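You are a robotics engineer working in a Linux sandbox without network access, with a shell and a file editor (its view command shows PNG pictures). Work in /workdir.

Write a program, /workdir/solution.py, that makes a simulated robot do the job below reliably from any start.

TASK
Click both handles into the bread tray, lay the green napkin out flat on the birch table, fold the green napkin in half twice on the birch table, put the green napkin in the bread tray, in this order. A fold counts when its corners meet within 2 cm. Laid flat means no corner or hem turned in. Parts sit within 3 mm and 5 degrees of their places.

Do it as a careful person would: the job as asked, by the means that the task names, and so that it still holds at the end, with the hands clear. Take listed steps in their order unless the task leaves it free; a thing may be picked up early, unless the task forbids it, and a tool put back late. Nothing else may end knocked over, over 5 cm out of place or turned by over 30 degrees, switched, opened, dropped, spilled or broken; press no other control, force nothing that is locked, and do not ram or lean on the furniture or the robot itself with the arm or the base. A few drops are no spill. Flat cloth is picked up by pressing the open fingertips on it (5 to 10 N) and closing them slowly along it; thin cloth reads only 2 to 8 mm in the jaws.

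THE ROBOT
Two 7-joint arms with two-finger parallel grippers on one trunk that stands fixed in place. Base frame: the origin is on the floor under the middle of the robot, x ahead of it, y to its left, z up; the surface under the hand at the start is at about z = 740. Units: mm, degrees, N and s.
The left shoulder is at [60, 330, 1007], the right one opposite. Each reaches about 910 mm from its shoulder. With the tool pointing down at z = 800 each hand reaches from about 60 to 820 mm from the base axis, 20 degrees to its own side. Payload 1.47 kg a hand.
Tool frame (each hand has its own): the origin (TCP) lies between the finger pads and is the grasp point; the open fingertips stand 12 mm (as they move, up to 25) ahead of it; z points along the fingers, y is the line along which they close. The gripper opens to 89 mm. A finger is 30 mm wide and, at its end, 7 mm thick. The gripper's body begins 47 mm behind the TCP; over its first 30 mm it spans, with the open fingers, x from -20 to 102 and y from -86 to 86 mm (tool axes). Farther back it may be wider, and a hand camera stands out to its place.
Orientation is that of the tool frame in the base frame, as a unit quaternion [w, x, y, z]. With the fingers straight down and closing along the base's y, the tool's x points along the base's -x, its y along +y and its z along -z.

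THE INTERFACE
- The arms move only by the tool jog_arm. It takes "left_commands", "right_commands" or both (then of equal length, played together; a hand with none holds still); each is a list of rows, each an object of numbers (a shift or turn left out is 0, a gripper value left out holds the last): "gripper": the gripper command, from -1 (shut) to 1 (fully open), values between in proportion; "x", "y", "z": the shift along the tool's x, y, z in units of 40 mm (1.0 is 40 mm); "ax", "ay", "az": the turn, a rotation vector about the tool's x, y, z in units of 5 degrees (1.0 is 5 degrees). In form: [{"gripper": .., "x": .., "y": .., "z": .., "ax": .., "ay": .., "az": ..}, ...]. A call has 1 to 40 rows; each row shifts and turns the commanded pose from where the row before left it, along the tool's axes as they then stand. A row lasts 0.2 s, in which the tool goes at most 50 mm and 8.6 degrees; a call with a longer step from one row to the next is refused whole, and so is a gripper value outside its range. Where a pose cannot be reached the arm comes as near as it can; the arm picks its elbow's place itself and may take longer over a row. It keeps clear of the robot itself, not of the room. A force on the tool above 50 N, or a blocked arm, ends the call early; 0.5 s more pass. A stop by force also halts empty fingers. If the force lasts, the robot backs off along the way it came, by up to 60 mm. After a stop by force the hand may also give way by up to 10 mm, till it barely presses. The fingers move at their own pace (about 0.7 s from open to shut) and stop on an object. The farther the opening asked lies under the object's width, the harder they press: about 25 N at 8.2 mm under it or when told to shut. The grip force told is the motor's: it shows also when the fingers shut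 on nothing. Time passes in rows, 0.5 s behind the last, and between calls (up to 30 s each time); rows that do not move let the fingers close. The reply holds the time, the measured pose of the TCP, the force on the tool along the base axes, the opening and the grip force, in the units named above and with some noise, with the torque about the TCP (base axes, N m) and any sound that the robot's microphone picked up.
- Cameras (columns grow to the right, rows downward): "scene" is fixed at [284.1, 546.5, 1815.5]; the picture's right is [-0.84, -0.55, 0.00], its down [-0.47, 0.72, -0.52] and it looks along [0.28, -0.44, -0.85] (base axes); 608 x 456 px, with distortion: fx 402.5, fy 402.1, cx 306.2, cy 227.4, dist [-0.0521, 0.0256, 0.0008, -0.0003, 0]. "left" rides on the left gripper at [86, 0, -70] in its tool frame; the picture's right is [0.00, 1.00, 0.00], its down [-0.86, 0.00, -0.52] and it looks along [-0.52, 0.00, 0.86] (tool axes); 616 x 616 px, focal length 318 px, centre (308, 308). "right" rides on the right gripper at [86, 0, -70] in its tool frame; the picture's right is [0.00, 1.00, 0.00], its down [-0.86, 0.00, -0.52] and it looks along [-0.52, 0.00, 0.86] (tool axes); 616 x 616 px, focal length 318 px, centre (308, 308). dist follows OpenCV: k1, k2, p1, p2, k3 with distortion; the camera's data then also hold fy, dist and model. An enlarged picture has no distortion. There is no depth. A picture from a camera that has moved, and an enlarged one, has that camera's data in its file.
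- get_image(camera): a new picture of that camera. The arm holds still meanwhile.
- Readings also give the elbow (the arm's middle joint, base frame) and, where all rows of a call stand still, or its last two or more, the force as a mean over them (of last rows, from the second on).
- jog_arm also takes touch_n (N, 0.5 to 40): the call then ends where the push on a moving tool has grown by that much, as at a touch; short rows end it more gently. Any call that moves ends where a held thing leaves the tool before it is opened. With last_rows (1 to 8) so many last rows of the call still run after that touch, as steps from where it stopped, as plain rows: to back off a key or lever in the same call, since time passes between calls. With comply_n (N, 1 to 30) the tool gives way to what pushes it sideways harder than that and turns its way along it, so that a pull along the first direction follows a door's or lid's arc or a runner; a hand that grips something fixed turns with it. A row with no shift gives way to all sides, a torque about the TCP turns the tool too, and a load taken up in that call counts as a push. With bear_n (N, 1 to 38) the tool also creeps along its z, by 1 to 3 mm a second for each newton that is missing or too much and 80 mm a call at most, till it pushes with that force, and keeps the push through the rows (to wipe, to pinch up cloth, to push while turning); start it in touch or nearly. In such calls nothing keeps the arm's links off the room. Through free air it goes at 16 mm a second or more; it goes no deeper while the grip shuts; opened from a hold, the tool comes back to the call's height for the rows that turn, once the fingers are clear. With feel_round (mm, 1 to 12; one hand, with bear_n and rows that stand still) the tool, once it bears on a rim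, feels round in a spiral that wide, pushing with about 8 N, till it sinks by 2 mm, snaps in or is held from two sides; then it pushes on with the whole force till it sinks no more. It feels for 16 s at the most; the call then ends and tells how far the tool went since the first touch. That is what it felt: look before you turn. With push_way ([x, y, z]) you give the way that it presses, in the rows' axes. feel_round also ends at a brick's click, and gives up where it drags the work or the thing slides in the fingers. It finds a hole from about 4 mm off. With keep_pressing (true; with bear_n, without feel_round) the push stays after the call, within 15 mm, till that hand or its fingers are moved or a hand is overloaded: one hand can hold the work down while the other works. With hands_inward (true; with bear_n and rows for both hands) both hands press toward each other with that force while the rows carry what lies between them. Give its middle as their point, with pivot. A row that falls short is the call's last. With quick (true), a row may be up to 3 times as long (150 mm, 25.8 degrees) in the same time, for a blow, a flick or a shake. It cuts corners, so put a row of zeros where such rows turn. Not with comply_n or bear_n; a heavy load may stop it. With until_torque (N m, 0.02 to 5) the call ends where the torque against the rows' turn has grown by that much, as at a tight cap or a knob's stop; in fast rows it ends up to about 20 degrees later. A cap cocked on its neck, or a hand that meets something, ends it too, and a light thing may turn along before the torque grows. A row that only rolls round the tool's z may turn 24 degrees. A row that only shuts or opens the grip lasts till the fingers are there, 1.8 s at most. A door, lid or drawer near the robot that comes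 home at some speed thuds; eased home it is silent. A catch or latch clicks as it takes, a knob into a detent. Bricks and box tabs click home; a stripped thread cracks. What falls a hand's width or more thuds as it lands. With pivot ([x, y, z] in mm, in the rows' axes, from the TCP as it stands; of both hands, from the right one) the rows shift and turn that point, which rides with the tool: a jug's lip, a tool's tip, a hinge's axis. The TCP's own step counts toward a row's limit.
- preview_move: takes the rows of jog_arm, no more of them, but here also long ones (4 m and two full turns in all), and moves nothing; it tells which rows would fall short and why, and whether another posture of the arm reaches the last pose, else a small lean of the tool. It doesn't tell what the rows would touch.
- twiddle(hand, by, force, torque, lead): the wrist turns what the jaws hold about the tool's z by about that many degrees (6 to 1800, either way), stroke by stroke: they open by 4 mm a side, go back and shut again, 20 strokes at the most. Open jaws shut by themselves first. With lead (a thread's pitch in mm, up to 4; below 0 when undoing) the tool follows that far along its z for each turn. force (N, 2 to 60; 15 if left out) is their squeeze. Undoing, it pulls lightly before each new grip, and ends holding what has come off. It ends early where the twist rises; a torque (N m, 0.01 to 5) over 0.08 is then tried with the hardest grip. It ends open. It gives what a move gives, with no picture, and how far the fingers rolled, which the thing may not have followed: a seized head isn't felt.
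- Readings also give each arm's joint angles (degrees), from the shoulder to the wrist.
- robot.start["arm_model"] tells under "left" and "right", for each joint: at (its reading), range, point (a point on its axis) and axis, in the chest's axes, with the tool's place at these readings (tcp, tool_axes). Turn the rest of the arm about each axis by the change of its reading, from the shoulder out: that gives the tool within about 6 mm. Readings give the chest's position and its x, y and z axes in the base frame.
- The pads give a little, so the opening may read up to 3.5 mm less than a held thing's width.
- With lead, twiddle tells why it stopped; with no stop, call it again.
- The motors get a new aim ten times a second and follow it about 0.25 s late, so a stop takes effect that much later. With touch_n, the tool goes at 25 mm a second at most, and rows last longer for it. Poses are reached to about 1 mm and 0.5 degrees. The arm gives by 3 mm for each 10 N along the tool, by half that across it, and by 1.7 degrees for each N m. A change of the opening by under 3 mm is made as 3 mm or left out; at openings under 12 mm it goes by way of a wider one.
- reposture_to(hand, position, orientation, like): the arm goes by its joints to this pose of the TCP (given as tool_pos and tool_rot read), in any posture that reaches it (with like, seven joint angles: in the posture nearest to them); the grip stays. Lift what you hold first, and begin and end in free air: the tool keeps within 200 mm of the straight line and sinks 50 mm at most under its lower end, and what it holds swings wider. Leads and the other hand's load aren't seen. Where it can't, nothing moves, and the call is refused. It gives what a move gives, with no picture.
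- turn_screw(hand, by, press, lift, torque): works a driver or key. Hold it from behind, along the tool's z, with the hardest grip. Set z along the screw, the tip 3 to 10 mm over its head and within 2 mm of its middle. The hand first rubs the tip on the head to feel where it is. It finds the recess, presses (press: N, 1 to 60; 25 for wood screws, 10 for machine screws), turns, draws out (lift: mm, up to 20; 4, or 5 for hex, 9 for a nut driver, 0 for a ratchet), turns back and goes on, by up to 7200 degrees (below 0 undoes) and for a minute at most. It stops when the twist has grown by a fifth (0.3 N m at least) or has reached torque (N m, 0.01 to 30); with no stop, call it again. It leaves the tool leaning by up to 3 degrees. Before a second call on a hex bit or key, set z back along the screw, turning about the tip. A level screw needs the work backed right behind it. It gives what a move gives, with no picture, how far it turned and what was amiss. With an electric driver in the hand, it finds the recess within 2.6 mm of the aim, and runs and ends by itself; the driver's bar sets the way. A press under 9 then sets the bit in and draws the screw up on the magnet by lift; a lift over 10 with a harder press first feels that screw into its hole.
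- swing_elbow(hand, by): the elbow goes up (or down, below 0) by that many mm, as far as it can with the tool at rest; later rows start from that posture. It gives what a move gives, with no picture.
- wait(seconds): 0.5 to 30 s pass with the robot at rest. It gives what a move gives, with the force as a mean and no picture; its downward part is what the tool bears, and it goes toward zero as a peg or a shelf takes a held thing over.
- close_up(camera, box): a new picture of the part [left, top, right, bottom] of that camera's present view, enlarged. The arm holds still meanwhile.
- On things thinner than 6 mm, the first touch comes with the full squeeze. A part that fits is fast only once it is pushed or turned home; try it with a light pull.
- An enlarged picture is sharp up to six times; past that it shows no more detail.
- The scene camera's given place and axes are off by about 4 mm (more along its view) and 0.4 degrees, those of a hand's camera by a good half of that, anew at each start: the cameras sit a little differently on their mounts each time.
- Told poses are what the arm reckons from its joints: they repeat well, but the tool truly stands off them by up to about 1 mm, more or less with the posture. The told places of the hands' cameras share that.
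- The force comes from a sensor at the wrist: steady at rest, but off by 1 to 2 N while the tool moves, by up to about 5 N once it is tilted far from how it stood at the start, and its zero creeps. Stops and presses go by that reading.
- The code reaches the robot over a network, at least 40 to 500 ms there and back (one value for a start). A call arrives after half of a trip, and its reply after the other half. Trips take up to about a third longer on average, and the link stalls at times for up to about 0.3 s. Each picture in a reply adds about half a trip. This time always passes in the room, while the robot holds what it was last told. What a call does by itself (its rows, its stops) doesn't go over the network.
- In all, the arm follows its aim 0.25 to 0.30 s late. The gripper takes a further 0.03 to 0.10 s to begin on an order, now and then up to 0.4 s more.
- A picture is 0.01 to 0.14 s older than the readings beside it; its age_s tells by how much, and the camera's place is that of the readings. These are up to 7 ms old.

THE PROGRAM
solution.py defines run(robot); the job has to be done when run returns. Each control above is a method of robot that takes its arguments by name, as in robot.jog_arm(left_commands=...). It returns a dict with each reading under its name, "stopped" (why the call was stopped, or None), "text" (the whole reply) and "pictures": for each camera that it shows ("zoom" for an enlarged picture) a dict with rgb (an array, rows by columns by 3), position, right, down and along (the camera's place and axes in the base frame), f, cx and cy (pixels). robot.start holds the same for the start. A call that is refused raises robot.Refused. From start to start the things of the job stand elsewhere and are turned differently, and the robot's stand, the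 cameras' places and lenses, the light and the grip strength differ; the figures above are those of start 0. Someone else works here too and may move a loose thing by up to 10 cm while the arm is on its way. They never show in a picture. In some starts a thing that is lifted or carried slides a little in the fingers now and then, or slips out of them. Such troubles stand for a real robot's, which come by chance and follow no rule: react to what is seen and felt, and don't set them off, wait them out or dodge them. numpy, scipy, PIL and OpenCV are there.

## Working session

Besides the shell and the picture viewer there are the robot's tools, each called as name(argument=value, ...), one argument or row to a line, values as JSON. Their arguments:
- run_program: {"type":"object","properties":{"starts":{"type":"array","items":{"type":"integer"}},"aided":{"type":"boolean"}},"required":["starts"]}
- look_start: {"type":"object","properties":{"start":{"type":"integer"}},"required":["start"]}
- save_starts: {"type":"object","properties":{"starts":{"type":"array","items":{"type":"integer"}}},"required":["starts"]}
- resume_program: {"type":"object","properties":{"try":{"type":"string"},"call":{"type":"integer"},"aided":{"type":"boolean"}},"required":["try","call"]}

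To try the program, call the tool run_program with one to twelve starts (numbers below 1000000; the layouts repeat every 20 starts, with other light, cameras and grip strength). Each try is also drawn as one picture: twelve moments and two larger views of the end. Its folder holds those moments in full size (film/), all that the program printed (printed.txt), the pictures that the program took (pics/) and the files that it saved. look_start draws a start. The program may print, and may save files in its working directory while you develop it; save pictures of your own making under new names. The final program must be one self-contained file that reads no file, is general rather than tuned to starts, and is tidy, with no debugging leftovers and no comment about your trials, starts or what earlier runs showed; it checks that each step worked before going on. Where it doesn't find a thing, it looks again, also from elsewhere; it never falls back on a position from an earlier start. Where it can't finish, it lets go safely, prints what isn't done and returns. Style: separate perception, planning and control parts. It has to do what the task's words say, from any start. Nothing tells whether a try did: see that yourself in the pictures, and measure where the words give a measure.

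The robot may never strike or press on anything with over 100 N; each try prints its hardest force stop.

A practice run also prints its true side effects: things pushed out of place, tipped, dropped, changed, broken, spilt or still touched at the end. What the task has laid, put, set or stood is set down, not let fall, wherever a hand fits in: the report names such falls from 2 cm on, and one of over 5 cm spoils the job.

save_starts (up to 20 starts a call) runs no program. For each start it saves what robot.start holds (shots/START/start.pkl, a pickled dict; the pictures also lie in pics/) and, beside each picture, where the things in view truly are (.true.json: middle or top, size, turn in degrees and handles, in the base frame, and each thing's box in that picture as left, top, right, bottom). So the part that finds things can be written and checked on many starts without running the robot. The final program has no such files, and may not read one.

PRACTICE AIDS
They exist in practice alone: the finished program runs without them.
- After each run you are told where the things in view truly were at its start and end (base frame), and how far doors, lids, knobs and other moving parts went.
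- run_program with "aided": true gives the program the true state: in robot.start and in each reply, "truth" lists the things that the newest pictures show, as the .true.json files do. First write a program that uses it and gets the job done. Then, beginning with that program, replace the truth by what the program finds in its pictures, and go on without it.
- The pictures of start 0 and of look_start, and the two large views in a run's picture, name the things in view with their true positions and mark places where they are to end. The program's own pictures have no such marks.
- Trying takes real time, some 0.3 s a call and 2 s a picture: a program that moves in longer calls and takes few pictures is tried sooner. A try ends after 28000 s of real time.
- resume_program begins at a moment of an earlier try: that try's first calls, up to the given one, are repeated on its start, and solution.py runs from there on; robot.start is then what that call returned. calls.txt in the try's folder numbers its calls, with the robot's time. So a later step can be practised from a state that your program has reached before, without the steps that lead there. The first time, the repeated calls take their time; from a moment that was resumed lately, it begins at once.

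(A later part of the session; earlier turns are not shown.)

```bash
cd /workdir && wc -l parts/*.py && cat parts/00_head.py parts/10_see.py
```

```text
  105 parts/00_head.py
  146 parts/10_see.py
  217 parts/11_see_parts.py
   79 parts/12_see_cloth.py
   82 parts/20_plan.py
  121 parts/21_plan_cloth.py
  108 parts/30_ctl.py
   75 parts/31_ctl_cloth.py
    3 parts/39_job.py
  238 parts/40_handles.py
  252 parts/50_napkin.py
 1426 total
"""Fit two handles to a bread tray, then flatten, fold and put away a napkin.

The file has five parts: geometry, perception (pictures to measurements),
planning (measurements to poses), control (poses to motion) and the job.
Lengths are in mm, angles in degrees, all in the robot's base frame.
"""
import math
import re
from dataclasses import dataclass

import cv2
import numpy as np
from scipy import ndimage
from scipy.optimize import least_squares
from scipy.spatial.transform import Rotation

HANDS = ("left", "right")
SHOULDER = {"left": np.array([60., 330., 1007.]), "right": np.array([60., -330., 1007.])}
CAMERA_IN_TOOL = np.array([86., 0., -70.])
FULL_OPENING = 88.9
FINGERTIP = 24.5        # how far the nearly shut fingertips stand ahead of the TCP
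TABLE = 740.

NAPKIN = 350.           # side of the napkin
TRAY_SIZE = (272., 256.)
TRAY_FLOOR, RIM = 748., 772.
SOCKET_OFFSET = 128.5   # from the tray's middle to the holes of an end wall
PEG_SPACING = 80.
COLLAR, PEG_TIP = 41., 61.      # below the axis of a handle's bar
BLOCK_TOP = 766.


class Trouble(Exception):
    """A step that cannot be finished."""


# ---------------------------------------------------------------- geometry
# A pose is [x, y, z, yaw, lean_x, lean_y]. The yaw is not wrapped, so that it
# tells where the wrist is in its range; at 180 the hand camera is on the far
# side. The lean is the fingers' tilt from straight down, as a vector.

def unit(v):
    v = np.asarray(v, float)
    return v / max(np.linalg.norm(v), 1e-9)


def heading(v):
    return math.degrees(math.atan2(v[1], v[0]))


def direction(degrees):
    return np.array([math.cos(math.radians(degrees)), math.sin(math.radians(degrees))])


def left_of(v):
    return np.array([-v[1], v[0]])


def nearest_turn(angle, target, period=360.):
    return angle + period * round((target - angle) / period)


def angle_between(a, b):
    return math.degrees(math.acos(np.clip(unit(a) @ unit(b), -1., 1.)))


def distance(a, b):
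    return float(np.linalg.norm(np.asarray(a, float) - b))


def pose(xy, z, yaw, lean=(0., 0.)):
    return np.array([xy[0], xy[1], z, yaw, lean[0], lean[1]], float)


def lean_matrix(lean):
    return Rotation.from_rotvec([lean[1], -lean[0], 0.], degrees=True).as_matrix()


def tool_axes(p):
    turn = Rotation.from_euler("z", p[3], degrees=True).as_matrix()
    return lean_matrix(p[4:6]) @ turn @ np.diag([-1., 1., -1.])


def pose_of(place, axes, near_yaw):
    """The pose with these tool axes, its yaw as near as can be to a given one."""
    lean = unit(axes[:2, 2]) * angle_between(axes[:, 2], [0, 0, -1])
    yaw = heading(-(lean_matrix(lean).T @ axes)[:, 0])
    return pose(place, place[2], nearest_turn(yaw, near_yaw), lean)


def fit_line(points):
    """Middle, direction (first point to last) and largest miss of a line fit."""
    middle = points.mean(0)
    along = np.linalg.svd(points - middle, full_matrices=False)[2][0]
    if along @ (points[-1] - points[0]) < 0:
        along = -along
    return middle, along, float(np.abs((points - middle) @ left_of(along)).max())


def crossing(p, u, q, v):
    """Where the line through p along u meets the line through q along v."""
    across = u @ left_of(v)
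    return p + u * ((q - p) @ left_of(v)) / across if abs(across) > 1e-3 else (p + q) / 2


# -------------------------------------------------------------- perception

class Picture:
    """A hand camera's picture with its geometry and colour measures."""

    def __init__(self, data):
        self.rgb = np.asarray(data["rgb"])
        self.position = np.array(data["position"], float)
        self.axes = np.array([data["right"], data["down"], data["along"]], float)
        self.focal = data["f"]
        self.centre = np.array([data["cx"], data["cy"]]) - .5
        soft = cv2.GaussianBlur(self.rgb.astype(np.float32), (0, 0), 1.) + 4.
        self.brightness = soft.mean(2)
        self.green = np.log(soft[..., 1] / soft[..., 0])
        self.yellow = np.log(soft[..., 1] / soft[..., 2])
        self.wood = (self.yellow > .22) & (self.green < -.07) & (self.green > -.4)
        lit = self.wood & (self.brightness > 90)
        self.wood_green = float(np.median(self.green[lit])) if lit.sum() > 2000 else -.21

    def pixels(self, points):
        local = (np.asarray(points, float) - self.position) @ self.axes.T
        return self.centre + self.focal * local[..., :2] / np.maximum(local[..., 2:], 1e-3)

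    def rays(self, pixels):
        flat = (np.asarray(pixels, float) - self.centre) / self.focal
        return np.concatenate([flat, np.ones_like(flat[..., :1])], -1) @ self.axes

    def on_level(self, pixels, z):
        rays = self.rays(pixels)
        scale = (z - self.position[2]) / np.minimum(rays[..., 2:], -1e-3)
        return self.position[:2] + scale * rays[..., :2]

    def sample(self, image, xy, z):
        """The image's values at the places xy on the level z (0 outside it)."""
        xy = np.asarray(xy, float)
        uv = self.pixels(np.concatenate([xy, np.full_like(xy[..., :1], z)], -1))
        return ndimage.map_coordinates(image.astype(np.float32), [uv[..., 1], uv[..., 0]], order=1)


def cloth_mask(picture):
    """Pixels of the largest green patch, or None."""
    excess = picture.green - picture.wood_green
    sure = (excess > .29) & (picture.yellow > .1) & (picture.brightness > 25)
    sure = ndimage.binary_opening(sure, iterations=2)
    if sure.sum() < 150:
        return None
    likely = (excess > .14) & (excess + picture.yellow > .31) & (picture.brightness > 18)
    likely &= ndimage.distance_transform_edt(~sure) < picture.focal / 18
    likely = ndimage.binary_opening(ndimage.binary_closing(np.pad(likely, 3, "edge"), iterations=2))[3:-3, 3:-3]
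    labels, count = ndimage.label(likely)
    if not count:
        return None
    sizes = ndimage.sum(sure, labels, range(1, count + 1))
    return ndimage.binary_fill_holes(labels == 1 + np.argmax(sizes))


@dataclass
class Corner:
    """A point of the cloth's outline that juts out."""
    index: int              # place along the outline
    tip: np.ndarray
    ahead: np.ndarray       # directions of the two edges that leave the tip
    back: np.ndarray
    run_ahead: float        # how far these edges stay straight
    run_back: float
    angle: float
    blunt: float            # how far the outline stays short of the tip
    crease: float           # strength of the folds seen near the tip
    clean: float            # 0 to 1: how like a bare, single corner it looks

    @property
    def inward(self):
        return unit(self.ahead + self.back)


class Cloth:
    """The napkin's outline on the table, one point a millimetre, anticlockwise."""

    def __init__(self, picture, mask, level=TABLE + 1):
        self.picture, self.mask, self.level = picture, mask, level
        contours, _ = cv2.findContours(mask.astype(np.uint8), cv2.RETR_EXTERNAL, cv2.CHAIN_APPROX_NONE)
        pixels = max(contours, key=len)[:, 0].astype(float)
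        points = picture.on_level(ndimage.gaussian_filter1d(pixels, 1.2, axis=0, mode="wrap"), level)
        if cv2.contourArea(points.astype(np.float32), oriented=True) < 0:
            points = points[::-1]
        closed = np.vstack([points, points[:1]])
        run = np.r_[0, np.cumsum(np.linalg.norm(np.diff(closed, axis=0), axis=1))]
        steps = np.arange(0, run[-1], 1.)
        self.outline = np.column_stack([np.interp(steps, run, closed[:, k]) for k in (0, 1)])
        moments = cv2.moments(self.outline.astype(np.float32))
        self.area = moments["m00"]
        self.middle = np.array([moments["m10"], moments["m01"]]) / max(self.area, 1.)
        self.creases = self._crease_image()
        self.corners = self._find_corners()

    def span(self, first, last):
        step = 1 if last >= first else -1
        return self.outline[np.arange(first, last + step, step) % len(self.outline)]

    def depth(self, xy):
        """How far the place lies inside the outline (below 0: outside)."""
        return cv2.pointPolygonTest(self.outline.astype(np.float32), (float(xy[0]), float(xy[1])), True)

    def crease_near(self, tip, ahead, back, reach):
        """The strength of the folds seen within reach of a corner."""
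        a, b = np.meshgrid(np.arange(reach), np.arange(reach))
        patch = (tip + a[..., None] * ahead + b[..., None] * back)[np.hypot(a, b) < reach]
        return float(np.percentile(self.picture.sample(self.creases, patch, self.level), 98))

    def _crease_image(self):
        """Change of log brightness per mm inside the cloth."""
        pixel = distance(self.picture.position, np.r_[self.middle, self.level]) / self.picture.focal
        inner = ndimage.binary_erosion(self.mask, iterations=int(3 + 3.5 / pixel))
        slope = ndimage.gaussian_gradient_magnitude(np.log(self.picture.brightness), .8 / pixel)
        return slope / pixel * inner

    def _straight_run(self, index, step):
        for length in range(30, int(NAPKIN) + 20, 10):
            if fit_line(self.span(index + 4 * step, index + length * step))[2] > 2.5 + length / 80:
                return length - 10.
        return NAPKIN

    def _find_corners(self):
        ahead = np.roll(self.outline, -14, 0) - self.outline
        back = np.roll(self.outline, 14, 0) - self.outline
        inner = np.degrees(np.arctan2(ahead[:, 0] * back[:, 1] - ahead[:, 1] * back[:, 0],
                                      (ahead * back).sum(1))) % 360
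        inner = ndimage.gaussian_filter1d(inner, 1., mode="wrap")
        peaks = (inner == ndimage.minimum_filter1d(inner, 25, mode="wrap")) & (inner < 150)
        return [self._describe(int(i)) for i in np.flatnonzero(peaks)]

    def _describe(self, index):
        p, ahead, miss_ahead = fit_line(self.span(index + 4, index + 26))
        q, back, miss_back = fit_line(self.span(index - 4, index - 26))
        tip = crossing(p, ahead, q, back)
        blunt = float(np.linalg.norm(self.span(index - 8, index + 8) - tip, axis=1).min())
        if blunt > 4:
            tip = self.outline[index]
        angle = angle_between(ahead, back)
        crease = self.crease_near(tip, ahead, back, 45.)
        flaws = np.array([(angle - 90) / 16, max(blunt - 1.3, 0) / 1.5,
                          max(max(miss_ahead, miss_back) - .8, 0) / 1.5, min(max(crease - .02, 0) / .04, 1.4)])
        return Corner(index, tip, ahead, back, self._straight_run(index, 1), self._straight_run(index, -1),
                      angle, blunt, crease, float(1 / (1 + flaws @ flaws)))
```

```bash
cd /workdir && cat parts/11_see_parts.py parts/12_see_cloth.py
```

```text
def handle_spheres():
    """The handle as spheres (along the bar, across it, toward the pegs, radius)."""
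    bend, spheres = 12., []
    for side in (-1, 1):
        leg = side * PEG_SPACING / 2
        spheres += [(side * b, 0, 0, 4) for b in np.arange(0, abs(leg) - bend, 1.5)]
        spheres += [(leg - side * bend * (1 - math.sin(a)), 0, bend * (1 - math.cos(a)), 4)
                    for a in np.linspace(0, math.pi / 2, 14)]
        spheres += [(leg, 0, p, 4) for p in np.arange(bend + 1.5, PEG_TIP - 3, 1.5)]
        for a in np.linspace(0, 2 * math.pi, 24, endpoint=False):
            spheres += [(leg + radius * math.cos(a), radius * math.sin(a), p, 1.3)
                        for radius, p in ((4.9, COLLAR - 1.3), (2.7, PEG_TIP - 1.3))]
    return np.array(spheres, float)


WHOLE_HANDLE = handle_spheres()
SEATED_HANDLE = WHOLE_HANDLE[WHOLE_HANDLE[:, 2] + WHOLE_HANDLE[:, 3] < COLLAR + .1]


@dataclass
class Handle:
    """A handle's pose: the middle of its bar and its axes (along the bar, across, to the pegs)."""
    bar: np.ndarray
    axes: np.ndarray
    shape: np.ndarray       # the spheres that can be seen
    miss: float = 0.        # how badly the pose fits the pictures, in mm

    def points(self, local):
        return self.bar + np.asarray(local, float) @ self.axes.T

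    def corners(self):
        return self.points([(b, 0, p) for b in (-48, 48) for p in (-6, PEG_TIP + 2)])

    @property
    def tilt(self):
        return angle_between(self.axes[:, 2], [0, 0, -1])


def seated_handle(xy, level, yaw):
    """A handle that stands on its collars on a level."""
    return Handle(np.r_[xy[:2], level + COLLAR], tool_axes(pose(xy, level, yaw)), SEATED_HANDLE)


def brass_patches(picture):
    """Masks of the brass things, the largest first."""
    soft = cv2.GaussianBlur(picture.rgb.astype(np.float32), (0, 0), .7) + 7.
    gold = np.log(np.sqrt(soft[..., 0] * soft[..., 1]) / soft[..., 2])
    gold -= np.median(gold[picture.wood]) if picture.wood.sum() > 2000 else .45
    brass = ndimage.binary_closing(gold > .27, np.ones((3, 3)))
    labels, count = ndimage.label(ndimage.binary_dilation(brass, iterations=3))     # bridges the glints
    seeds = ndimage.sum(gold > .6, labels, range(1, count + 1))
    return [ndimage.binary_fill_holes(brass & (labels == k + 1)) for k in np.argsort(-seeds) if seeds[k] > 40]


class BrassView:
    """The rays that graze the brass in one picture, away from the dark fingers."""

    def __init__(self, picture, patches):
        self.picture = picture
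        self.mask = np.any(patches, 0) if patches else np.zeros(picture.rgb.shape[:2], bool)
        self.gaps = cv2.distanceTransform((~self.mask).astype(np.uint8), cv2.DIST_L2, 3)
        darkest = ndimage.minimum_filter(picture.brightness, 5)
        lit = darkest > .2 * np.percentile(picture.brightness, 80)
        pixels = np.vstack([np.argwhere(np.diff(self.mask, axis=0) & lit[1:])[:, ::-1] + [0, .5],
                            np.argwhere(np.diff(self.mask, axis=1) & lit[:, 1:])[:, ::-1] + [.5, 0]])
        rays = picture.rays(np.random.default_rng(0).permutation(pixels)[:400])
        self.rays = rays / np.linalg.norm(rays, axis=1, keepdims=True)

    def clearance(self, handle):
        """How far each ray passes from the handle's surface."""
        centres = handle.points(handle.shape[:, :3]) - self.picture.position
        aside = np.sqrt(np.maximum((centres ** 2).sum(1) - (self.rays @ centres.T) ** 2, 0))
        return (aside - handle.shape[:, 3]).min(1)

    def share_seen(self, handle):
        """The share of the handle that falls on brass."""
        points = handle.points(handle.shape[handle.shape[:, 3] == 4, :3])
        gaps = ndimage.map_coordinates(self.gaps, self.picture.pixels(points)[:, ::-1].T, order=0, cval=1e3)
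        return float(np.mean(gaps * distance(handle.bar, self.picture.position) / self.picture.focal < 3.))


def view_near(picture, guess, reach=14.):
    """The view of those patches of brass that lie mostly within reach of a guess."""
    views = [BrassView(picture, [patch]) for patch in brass_patches(picture)]
    return BrassView(picture, [v.mask for v in views if len(v.rays) and np.median(v.clearance(guess)) < reach])


def fit_handle(views, guess, shift=(20., 20., 20.), turn=(20., 20., 20.), rounds=30, scales=(6., 1.5, .5)):
    """The pose near the guess that fits the views; shift and turn say how sure the guess is."""
    spread = np.r_[shift, turn, .3]     # the last is how much too thin the brass looks

    def moved(x):
        turned = guess.axes @ Rotation.from_rotvec(x[3:6], degrees=True).as_matrix()
        return Handle(guess.bar + guess.axes @ x[:3], turned, guess.shape)

    def misses(x):
        return np.concatenate([view.clearance(moved(x)) for view in views]) + x[6]

    def residuals(x, scale):
        miss = misses(x)
        return np.r_[np.sign(miss) * np.sqrt(np.log1p((miss / scale) ** 2)), 2 * x / spread]

    x = np.zeros(7)
    if sum(len(view.rays) for view in views) < 40:
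        return Handle(guess.bar, guess.axes, guess.shape, math.inf)
    for scale in scales:
        x = least_squares(residuals, x, args=(scale,), x_scale=np.minimum(spread, 1.), max_nfev=rounds, xtol=1e-4).x
    handle = moved(x)
    unseen = 1 - np.mean([view.share_seen(handle) for view in views])
    miss = np.clip(misses(x), -5., 5.)
    handle.miss = float(np.mean(np.maximum(miss, -miss / 3)) + 5 * unseen)
    return handle


def seated_in(picture, patch, level):
    """The handle that the patch shows, if it stands on its collars on this level."""
    middle, along, _ = fit_line(picture.on_level(np.argwhere(patch)[:, ::-1], level + COLLAR - 8))
    guess = seated_handle(middle, level, heading(along))
    handle = fit_handle([BrassView(picture, [patch])], guess, (20, 20, 1.5), (1, 1, 20))
    return handle if handle.miss < .8 else None


def held_handle(picture, tcp, axes):
    """The handle whose bar is in the fingers; it may have slid along them."""
    guesses = [Handle(tcp + slid * axes[:, 2], axes, WHOLE_HANDLE) for slid in (0., 8., 16.)]
    view = view_near(picture, guesses[1])
    return min((fit_handle([view], guess, (12, 3, 8), (10, 8, .6), scales=(2., .5)) for guess in guesses),
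               key=lambda handle: handle.miss)


def loose_handle(views):
    """The pose of a handle that lies or stands in any way, from views of it alone."""
    spots = [(view.picture.position, unit(view.rays.mean(0))) for view in views]
    planes = [np.eye(3) - np.outer(ray, ray) for _, ray in spots]
    middle = np.linalg.solve(sum(planes), sum(plane @ eye for plane, (eye, _) in zip(planes, spots)))
    guesses = [tool_axes(pose(middle, 0, yaw, lean * direction(yaw + 90)))
               for lean, yaws in ((90, range(0, 360, 30)), (0, range(0, 180, 30))) for yaw in yaws]
    fits = [fit_handle(views, Handle(middle - 20 * axes[:, 2], axes, WHOLE_HANDLE), (30, 30, 30), (60, 60, 60), 12)
            for axes in guesses]
    return fit_handle(views, min(fits, key=lambda handle: handle.miss))


@dataclass
class Tray:
    """The tray's middle, and the direction from its right end wall to its left one."""
    middle: np.ndarray
    along: np.ndarray

    def socket(self, end):
        """The middle between the two holes of the right (-1) or left (1) end wall."""
        return self.middle + end * SOCKET_OFFSET * self.along


def find_tray(picture, near, reach=220.):
    """The dark rectangle of the tray's size within reach of a place, or None."""
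    light = np.log(picture.brightness)
    half = np.array(TRAY_SIZE) / 2

    def search(middle, angles, reach, step):
        best = (-1., None)
        offsets = np.arange(-reach - half[0] - 20, reach + half[0] + 20, step)
        u, v = np.meshgrid(offsets, offsets, indexing="ij")
        for angle in angles:
            along = direction(angle)
            xy = middle + u[..., None] * along + v[..., None] * left_of(along)
            top = picture.sample(light, xy, RIM)
            sides = []
            for k in (0, 1):
                for side in (1, -1):
                    rim, near_out, far_out = (np.roll(top, -side * round((half[k] + out) / step), k)
                                              for out in (-4, 4, 18))
                    rise = np.clip(near_out - rim, 0, .45) - np.clip(far_out - near_out, 0, .3) * (far_out > 0)
                    sides.append(ndimage.uniform_filter1d(rise * (rim > 0), int(2 * half[1 - k] / step), axis=1 - k))
            score = np.mean(sides, 0) * (np.maximum(abs(u), abs(v)) <= reach)
            peak = np.unravel_index(np.argmax(score), score.shape)
            if score[peak] > best[0]:
                best = (score[peak], Tray(xy[peak], along))
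        return best

    _, rough = search(np.asarray(near, float), np.arange(50., 131., 2.), reach, 3.)
    score, tray = search(rough.middle, heading(rough.along) + np.arange(-2., 2.1, .5), 8., 1.)
    return tray if score > .11 else None


def find_hole(picture, near, reach):
    """The pixel of the dark hole in the rim within reach of a place, or None."""
    step = .25
    offsets = np.arange(-reach - 8, reach + 8, step)
    xy = near + np.dstack(np.meshgrid(offsets, offsets, indexing="ij"))
    light = np.log(picture.sample(picture.brightness, xy, RIM) + 1.)
    radius = np.hypot(*np.meshgrid(*[np.arange(-7, 7.1, step)] * 2))
    disc, ring = radius < 3.8, (radius > 5.4) & (radius < 7.)
    score = cv2.filter2D(light, -1, (ring / ring.sum() - disc / disc.sum()).astype(np.float32))
    score[np.linalg.norm(xy - near, axis=2) > reach] = 0
    peak = np.unravel_index(np.argmax(score), score.shape)
    away = np.linalg.norm(xy - xy[peak], axis=2)
    inside, around = np.median(light[away < 3]), np.percentile(light[(away > 5.4) & (away < 7)], 30)
    if around - inside < .35:
        return None
    weight = np.clip((np.exp(around) - np.exp(light)) / (np.exp(around) - np.exp(inside)) * 3 - 1, 0, 1) * (away < 6)
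    return picture.pixels(np.r_[(xy * weight[..., None]).sum((0, 1)) / weight.sum(), RIM])


def find_socket(picture, middle, across, reach=24.):
    """The middle (x, y, z) and direction of the pair of holes near a place, or None.

    The holes' known spacing gives their distance from the camera."""
    pixels = [find_hole(picture, middle + side * PEG_SPACING / 2 * across, reach) for side in (-1, 1)]
    if any(p is None for p in pixels):
        return None
    holes = np.c_[picture.on_level(pixels, RIM), [RIM, RIM]]
    scale = PEG_SPACING / distance(*holes)
    if abs(scale - 1) > .06:
        return None
    return picture.position + scale * (holes.mean(0) - picture.position), unit((holes[1] - holes[0])[:2])


class Quad:
    """The four straight sides that fit the cloth's outline best.

    Its corners run anticlockwise: near right, far right, far left, near left."""

    def __init__(self, cloth):
        box = cv2.boxPoints(cv2.minAreaRect(cloth.outline.astype(np.float32))).astype(float)
        box = np.array(sorted(box, key=lambda corner: heading(corner - box.mean(0))))
        if heading(box[0] - box.mean(0)) > -90:
            box = np.roll(box, 1, 0)
        lines, self.waves = [], []
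        for a, b in zip(box, np.roll(box, -1, 0)):
            along = unit(b - a)
            local = (cloth.outline - a) @ np.c_[along, left_of(along)] / distance(a, b)
            beside = (abs(local[:, 0] - .5) < .36) & ((cloth.outline - box.mean(0)) @ left_of(along) < 0)
            points = cloth.outline[beside] if beside.sum() > 10 else np.array([a, b])
            fit = cv2.fitLine(points.astype(np.float32), cv2.DIST_HUBER, 0, .01, .01).ravel().astype(float)
            lines.append((fit[2:], fit[:2]))
            self.waves.append(float(np.abs((points - fit[2:]) @ left_of(fit[:2])).max()))
        self.corners = np.array([crossing(*lines[k - 1], *lines[k]) for k in range(4)])
        self.sides = np.linalg.norm(np.roll(self.corners, -1, 0) - self.corners, axis=1)
        self.gaps = np.array([-cloth.depth(corner) for corner in self.corners])
        self.middle = self.corners.mean(0)
        self.creases = np.array([cloth.crease_near(self.corners[k], *self.hems(k), 55. + 2 * max(self.gaps[k], 0))
                                 for k in range(4)])

    def hems(self, k):
        """Directions from a corner to the next one and to the one before."""
        return unit(self.corners[(k + 1) % 4] - self.corners[k]), unit(self.corners[k - 1] - self.corners[k])

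    def misfit(self, depth, width):
        """How far the outline is from a clean rectangle of this size."""
        return max(np.abs(self.sides - [depth, width, depth, width]).max(), max(self.waves), self.gaps.max())


def edge_offset(picture, mask, tip, along, inward, stretch, reach=22.):
    """How far inward of its expected line the cloth's edge runs beside a corner, or None."""
    across = np.arange(-reach, reach + 6, .5)
    xy = tip + np.arange(*stretch, 2.)[:, None, None] * along + across[:, None] * inward
    inside = picture.sample(mask, xy, TABLE + 2) > .5
    usable = inside.any(1) & ~inside[:, 0]
    return float(np.median(across[inside.argmax(1)][usable])) if usable.mean() > .6 else None


def corner_near(picture, tip, along, inward):
    """The square corner of the cloth near an expected one, or None; along and inward are its hems."""
    mask = cloth_mask(picture)
    for _ in range(2):
        if mask is None:
            return None
        offsets = [edge_offset(picture, mask, tip, along, inward, (8, 38)),
                   edge_offset(picture, mask, tip, inward, along, (14, 44))]
        if None in offsets:
            return None
        tip = tip + offsets[0] * inward + offsets[1] * along
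    return tip


def cloth_left(picture, place, out, along):
    """Whether cloth still lies on the table where an edge was taken up."""
    mask = cloth_mask(picture)
    a, b = np.meshgrid(np.arange(-8., 56., 2.), np.arange(-5., 29., 2.))
    xy = place + a[..., None] * along + b[..., None] * out
    return mask is not None and picture.sample(mask, xy, TABLE + 2).mean() > .1


def finger_offset(picture, tcp, axes):
    """How far to the tool's side the picture shows the fingers, against where they are."""
    offsets = np.arange(-70., 70.1, .25)
    shifts = []
    for ahead in (4., 7., 10.):
        uv = picture.pixels(tcp + np.c_[np.full_like(offsets, 15.), offsets, np.full_like(offsets, ahead)] @ axes.T)
        light = np.log(ndimage.map_coordinates(picture.brightness, uv[:, ::-1].T, order=1))
        steps = np.gradient(ndimage.gaussian_filter1d(light, 1.))
        mirrored = np.correlate(steps, -steps[::-1], "same")
        shifts.append(offsets[np.argmax(mirrored * (abs(offsets) < 12))] / 2)
    return float(np.median(shifts))
```

```bash
cd /workdir && cat parts/20_plan.py parts/21_plan_cloth.py
```

```text
# ---------------------------------------------------------------- planning

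REACH = 628.            # farthest that the wrist may be from the shoulder


def wrist_distance(hand, p):
    along = tool_axes(p)[:, 2]
    offset = p[:3] - 247. * along - SHOULDER[hand]
    height = offset @ along
    return math.hypot(height, np.linalg.norm(offset - height * along) - 76.)


def outward(hand, xy):
    return unit(np.asarray(xy[:2], float) - SHOULDER[hand][:2])


def easy_yaw(hand, xy):
    """The yaw in the middle of the wrist's range."""
    return 180. + heading(outward(hand, xy))


def leaned_to_reach(hand, p, way=None):
    """The pose with its fingers tilted outward, or a given way, just enough for the arm to get there."""
    p = p.copy()
    for _ in range(50):
        if wrist_distance(hand, p) <= REACH + 10:
            break
        p[4:6] += outward(hand, p) if way is None else way
    return p


def path_through(poses, step=48., turn=8.):
    """Row by row from the first pose through the others."""
    rows = []
    for a, b in zip(poses[:-1], poses[1:]):
        swing = Rotation.from_matrix(tool_axes(a).T @ tool_axes(b)).magnitude()
        count = max(1, math.ceil(distance(a[:3], b[:3]) / step),
                    math.ceil(max(distance(a[3:], b[3:]), math.degrees(swing)) / turn))
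        rows += [a + (b - a) * (i + 1) / count for i in range(count)]
    return rows


def viewing_pose(hand, xy, away, yaw=None, tilt=0.):
    """A pose from which the hand camera sees xy above its fingers, as steeply as it can."""
    yaw = easy_yaw(hand, xy) if yaw is None else yaw
    side = -direction(yaw)
    while True:
        p = pose(xy, TABLE, yaw, side * (15. + tilt))
        ray = lean_matrix(side * tilt) @ [0., 0., -1.]
        p[:3] -= away * ray + tool_axes(p) @ CAMERA_IN_TOOL
        if wrist_distance(hand, p) < REACH - 8 or tilt > 45:
            return p
        tilt += 3.


def bar_grip(handle, near_yaw, depth=2.):
    """The pose that grips the middle of a handle's bar from its back."""
    options = [pose_of(handle.bar + depth * handle.axes[:, 2], handle.axes * [side, side, 1], near_yaw)
               for side in (1, -1)]
    return min(options, key=lambda p: abs(p[3] - near_yaw))


def backed_off(p, by):
    """The pose drawn back along its fingers."""
    return np.r_[p[:3] - by * tool_axes(p)[:, 2], p[3:]]


def seating_pose(tcp, axes, handle, middle, across, near_yaw):
    """The tool's pose at which the held handle stands on its collars over a pair of holes."""
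    goal = seated_handle(middle, middle[2], heading(across))
    if goal.axes[:, 0] @ handle.axes[:, 0] < 0:
        goal.axes = goal.axes * [-1, -1, 1]
    turn = goal.axes @ handle.axes.T
    return pose_of(goal.bar + turn @ (tcp - handle.bar), turn @ axes, near_yaw)


def lying_grips(handle):
    """Places on a lying handle for the fingertips, each with the line along which they close."""
    legs = [(handle.points([side * PEG_SPACING / 2, 0, 24]), handle.axes[:2, 0]) for side in (1, -1)]
    return [(handle.bar, handle.axes[:2, 2])] + legs


WORK = np.array([460., 80.])    # where the middle of the flat napkin belongs
FLAP = 28.                      # how much of an edge is turned up between the pads
LAYER = .78                     # thickness of the cloth under a fingertip
FINGER = 7.                     # thickness of a fingertip
INSET = 13.                     # from a side hem to the middle of the fingers


def finger_reach(opening):
    """How far the fingertips stand ahead of the TCP."""
    return float(np.interp(opening, [5, 20, 40, 60, 75, 89], [24.1, 24.7, 23.6, 20.6, 16.6, 11.8]))


@dataclass
class Pinch:
    """One fingertip stays on the cloth at the anchor while the other slides up to it."""
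    anchor: np.ndarray
    out: np.ndarray         # from the anchor toward the sliding finger
    width: float
    near_yaw: float
    step: float = 0.        # how much lower the sliding fingertip stands, beside a stack of layers

    @property
    def yaw(self):
        return nearest_turn(heading(self.out) + 90, self.near_yaw, 180)

    def pose(self, opening, level=TABLE + 2):
        tilt = math.degrees(self.step / (max(opening, 8.) + FINGER))
        p = pose(self.anchor, level, self.yaw, -tilt * self.out)
        axes = tool_axes(p)
        p[:3] += axes[:, 1] * np.sign(axes[:2, 1] @ self.out) * opening / 2 - axes[:, 2] * finger_reach(opening)
        return p

    def suits(self, hand):
        p = self.pose(self.width)
        return wrist_distance(hand, p) < REACH + 14 and abs(p[3] - easy_yaw(hand, p)) < 160 and p[0] > 215


def edge_pinch(tip, hem, side, near_yaw, layers=1, margin=10.):
    """Turns up the cloth's edge beside a corner, from which a hem and a side lead away."""
    inward = left_of(hem) * np.sign(left_of(hem) @ side)
    return Pinch(tip + INSET * hem + FLAP * inward, -inward, FLAP + margin, near_yaw, layers * LAYER)


def flap_stroke(foot, way, yaw):
    """Irons an upright flap flat, from behind the place where it stands."""
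    return Pinch(foot - 18 * way, way, 50., yaw, -.3)


def corner_stroke(hand, quad, k):
    """Irons a corner outward, from behind whatever lies turned over on it."""
    inward = unit(sum(quad.hems(k)))
    depth = max(55., 2 * quad.gaps[k] + 30)
    return Pinch(quad.corners[k] + depth * inward, -inward, min(85., depth + 3), easy_yaw(hand, quad.corners[k]))


def abreast(middle, z, spacing, yaws, lean=None):
    """Poses of both hands side by side, each leaning as its reach asks."""
    return {hand: leaned_to_reach(hand, pose(np.add(middle, [0, side * spacing / 2]), z, yaws[hand]), lean)
            for hand, side in zip(HANDS, (1, -1))}


def by_hand(legs):
    return {hand: [leg[hand] for leg in legs] for hand in HANDS}


@dataclass
class Pair:
    """Two corners at the ends of one hem, one for each hand."""
    pinches: dict
    length: float
    turn: float             # brings the hem abreast of the robot
    body: float             # 1 if the cloth then lies beyond the hem, else -1
    score: float


def pair_on(first, second, score):
    """The pair on the hem that runs anticlockwise between two corners, or None if out of reach."""
    hem = second.tip - first.tip
    body = 1. if hem @ direction(65) < 0 else -1.
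    ends = [(first.tip, first.ahead, first.back), (second.tip, second.back, second.ahead)]
    ends = dict(zip(HANDS, ends if body > 0 else ends[::-1]))
    turn = nearest_turn(90 - heading(-body * hem), 0)
    pinches = {hand: edge_pinch(*ends[hand], yaw - turn) for hand, yaw in zip(HANDS, (90, 270))}
    if not all(pinch.suits(hand) for hand, pinch in pinches.items()):
        return None
    return Pair(pinches, float(np.linalg.norm(hem)), turn, body, score - abs(turn) / 900)


def best_pair(cloth):
    """The two neighbouring corners that look most like bare ones, or None."""
    pairs = []
    for first in cloth.corners:
        for second in cloth.corners:
            hem, run = second.tip - first.tip, (second.index - first.index) % len(cloth.outline)
            if (250 < np.linalg.norm(hem) < NAPKIN + 15 and run < NAPKIN + 35
                    and max(angle_between(first.ahead, hem), angle_between(second.back, -hem)) < 35):
                pairs.append(pair_on(first, second, min(first.clean, second.clean)
                                     + .3 * max(first.clean, second.clean) + np.linalg.norm(hem) / 2000))
    return max(filter(None, pairs), key=lambda pair: pair.score, default=None)


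def corner_pinch(hand, corner, toward=None):
    """A pinch along the hem that leads toward a place, else along the straighter one; None if out of reach."""
    hems = [(corner.ahead, corner.back), (corner.back, corner.ahead)]
    if toward is None and corner.run_back > corner.run_ahead:
        hems.reverse()
    if toward is not None and (corner.back - corner.ahead) @ (toward - corner.tip) > 0:
        hems.reverse()
    pinch = edge_pinch(corner.tip, *hems[0], easy_yaw(hand, corner.tip))
    if corner.clean < .2:
        pinch = Pinch(corner.tip + 36 * corner.inward, -corner.inward, 44., pinch.near_yaw, LAYER)
    return pinch if pinch.suits(hand) else None


def fold_poses(start, end, share):
    """The hand's pose at a share of its way over a fold: up at 45 degrees, and down again."""
    length = distance(start[:2], end[:2])
    rise = min(share, 1 - share) * length + 8 * math.sin(math.pi * share)
    return np.r_[start[:2] + share * (end[:2] - start[:2]), end[2] + rise, start[3] + share * (end[3] - start[3]), 0, 0]
```

```bash
cd /workdir && cat parts/30_ctl.py parts/31_ctl_cloth.py parts/39_job.py
```

```text
# ----------------------------------------------------------------- control

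def grip_value(opening):
    return float(np.clip(2 * opening / FULL_OPENING - 1, -1, 1))


def rows_along(path, openings=()):
    """The rows that lead from the first pose through the others, the first of them with these openings."""
    rows = []
    for last, p in zip(path[:-1], path[1:]):
        axes = tool_axes(last)
        shift = axes.T @ (p[:3] - last[:3]) / 40
        turn = Rotation.from_matrix(axes.T @ tool_axes(p)).as_rotvec(degrees=True) / 5
        rows.append(dict(zip(("x", "y", "z", "ax", "ay", "az"), map(float, np.r_[shift, turn]))))
    for row, opening in zip(rows, openings):
        if opening is not None:
            row["gripper"] = grip_value(opening)
    return rows


class Arms:
    """Moves the hands to poses in the base frame and takes their pictures."""

    def __init__(self, robot):
        self.robot = robot
        self.reading = robot.start
        self.clicks = 0
        self.camera_offsets = {hand: [] for hand in HANDS}

    def call(self, name, **arguments):
        reply = getattr(self.robot, name)(**arguments)
        if "time" in reply:
            self.reading = reply
        self.clicks += len(re.findall(r"heard:.*(?:snap|click)", reply["text"]))
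        return reply

    def axes(self, hand):
        w, x, y, z = self.reading[hand + "_tool_rot"]
        return Rotation.from_quat([x, y, z, w]).as_matrix()

    def pose(self, hand):
        wrist = self.reading[hand + "_joint angles"][6] * (1 if hand == "left" else -1)
        return pose_of(self.place(hand), self.axes(hand), easy_yaw(hand, self.place(hand)) + wrist)

    def place(self, hand):
        return np.array(self.reading[hand + "_tool_pos"], float)

    def gap(self, hand):
        return self.reading[hand + "_finger_gap"]

    def squeeze(self, hand):
        return self.reading[hand + "_gripper_force"]

    def force(self, hand):
        return np.array(self.reading.get(hand + "_mean force", self.reading[hand + "_ft_force"]))

    def jog(self, rows, **options):
        """Play the hands' rows; returns why they were stopped, or None."""
        for first in range(0, max(map(len, rows.values())), 40):
            commands = {hand + "_commands": r[first:first + 40] for hand, r in rows.items()}
            stopped = self.call("jog_arm", **commands, **options)["stopped"]
            if stopped:
                return stopped
        return None

    def move(self, goals, step=48., turn=8., opening=None, rest=0, **options):
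        """Take each hand through its list of poses, in step, and stay there for some rows."""
        routes = {hand: [self.pose(hand)] + list(np.atleast_2d(g)) for hand, g in goals.items()}
        legs = max(map(len, routes.values())) - 1
        paths = {hand: route[:1] for hand, route in routes.items()}
        for k in range(legs):
            ends = {hand: (r[min(k, len(r) - 1)], r[min(k + 1, len(r) - 1)]) for hand, r in routes.items()}
            count = max(len(path_through(e, step, turn)) for e in ends.values())
            for hand, (a, b) in ends.items():
                paths[hand] += [a + (b - a) * (i + 1) / count for i in range(count)]
        openings = opening if isinstance(opening, dict) else dict.fromkeys(goals, opening)
        return self.jog({hand: rows_along(path + path[-1:] * rest, [openings.get(hand)])
                         for hand, path in paths.items()}, **options)

    def shifted(self, hand, x=0., y=0., z=0.):
        return self.pose(hand) + [x, y, z, 0, 0, 0]

    def grip(self, hands, openings, **options):
        rows = [{"gripper": grip_value(opening)} for opening in openings]
        return self.jog(dict.fromkeys(hands, rows), **options)

    def wait(self, seconds):
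        self.call("wait", seconds=seconds)

    def _trued(self, hand, picture):
        """The picture with its camera's place set right by where the fingers show."""
        picture.position -= np.median(self.camera_offsets[hand]) * self.axes(hand)[:, 1]
        return picture

    def picture(self, hand):
        picture = Picture(self.call("get_image", camera=hand)["pictures"][hand])
        self.camera_offsets[hand].append(finger_offset(picture, self.place(hand), self.axes(hand)))
        return self._trued(hand, picture)

    def close_up(self, hand, pixels, margin=12):
        """An enlarged picture of the square around these pixels."""
        low, high = np.min(pixels, 0), np.max(pixels, 0)
        size = int(np.clip((high - low).max() + 2 * margin, 100, 616))
        left, top = np.clip((low + high - size) / 2, 0, 616 - size).astype(int).tolist()
        reply = self.call("close_up", camera=hand, box=[left, top, left + size, top + size])
        return self._trued(hand, Picture(reply["pictures"]["zoom"]))


PRESS = 15.             # N on the fingertips in a pinch


class ClothHands:
    """Pinches cloth up from a surface and lets it go again."""

    def __init__(self, arms):
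        self.arms = arms

    def holds(self, hands=HANDS):
        return all(.8 < self.arms.gap(hand) < 14 for hand in hands)

    def hover(self, pinches, height):
        goals = {hand: leaned_to_reach(hand, pinch.pose(pinch.width, TABLE + height)) for hand, pinch in pinches.items()}
        over = {hand: np.r_[p[:2], max(p[2], min(self.arms.pose(hand)[2], 900)), p[3:]] for hand, p in goals.items()}
        self.arms.move({hand: [leaned_to_reach(hand, over[hand]), p] for hand, p in goals.items()},
                       opening={hand: pinch.width for hand, pinch in pinches.items()}, rest=1)

    def _slide(self, pinches, openings, **options):
        rows = {hand: rows_along([pinch.pose(opening) for opening in openings[hand]], openings[hand][1:])
                for hand, pinch in pinches.items()}
        return self.arms.jog({hand: [{}] * (6 if options else 0) + r + [{}] for hand, r in rows.items()}, **options)

    def pinch(self, pinches):
        """Press the open fingertips down and close them; tells whether each hand has cloth."""
        arms = self.arms
        if any(distance(arms.place(hand), pinch.pose(pinch.width)[:3]) > 90 for hand, pinch in pinches.items()):
            self.hover(pinches, 50)
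        goals = {hand: pinch.pose(pinch.width, TABLE + 5) for hand, pinch in pinches.items()}
        arms.move({hand: [p + [0, 0, 20, 0, 0, 0], p] for hand, p in goals.items()}, step=16, rest=1)
        if any(distance(arms.place(hand)[:2], p[:2]) > 6 for hand, p in goals.items()):
            return False
        self._slide(pinches, {hand: np.linspace(pinch.width, 9, 7) for hand, pinch in pinches.items()}, bear_n=PRESS)
        arms.move({hand: arms.shifted(hand, z=.27 * arms.force(hand)[2]) for hand in pinches}, rest=2)
        arms.grip(pinches, [0])
        self.tighten(pinches)
        return self.holds(pinches)

    def tighten(self, hands):
        """Shut anew the jaws that have stuck on a crosswise bit of cloth, or have gone slack."""
        arms = self.arms
        for _ in range(3):
            slack = [hand for hand in hands if arms.gap(hand) > 4.8 or arms.squeeze(hand) < 15]
            if not slack:
                return
            arms.jog({hand: [{"gripper": grip_value(opening)} for opening in (arms.gap(hand) + 5, 0)] for hand in slack})

    def let_go(self, hands=HANDS, opening=36):
        self.arms.grip(hands, [opening / 3, opening])
        self.rise(hands)

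    def rise(self, hands=HANDS, by=90):
        self.arms.move({hand: leaned_to_reach(hand, self.arms.shifted(hand, z=by)) for hand in hands})

    def iron(self, strokes, level=TABLE + 2):
        """Press the shut fingertips down, and slide one of them outward."""
        arms = self.arms
        if any(distance(arms.place(hand), stroke.pose(3, level)[:3]) > 130 for hand, stroke in strokes.items()):
            self.hover(strokes, 60)
        arms.move({hand: [stroke.pose(3, level + up) for up in (38, 22, 5)] for hand, stroke in strokes.items()},
                  step=14, opening=3)
        arms.jog({hand: [{}] * 7 for hand in strokes}, bear_n=5)
        self._slide(strokes, dict.fromkeys(strokes, [3., 9.]))
        self._slide(strokes, {hand: np.linspace(9, stroke.width, 10) for hand, stroke in strokes.items()}, bear_n=6)
        self.rise(strokes)

    def lay_flaps(self, way):
        """Let go of upright flaps on the table, and stroke them flat in this direction."""
        arms = self.arms
        feet = {hand: Pinch(arms.place(hand)[:2], way, 30., arms.pose(hand)[3]) for hand in HANDS}
        self._slide(feet, dict.fromkeys(HANDS, [3., 12., 21., 30.]))
        arms.move({hand: foot.pose(30, TABLE + 43) for hand, foot in feet.items()}, step=20)
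        self.iron({hand: flap_stroke(foot.anchor, way, foot.yaw) for hand, foot in feet.items()})


# ----------------------------------------------------------------- the job

PARK = {"right": pose([380, -330], 1020, 190), "left": pose([380, 380], 1020, 170)}
```

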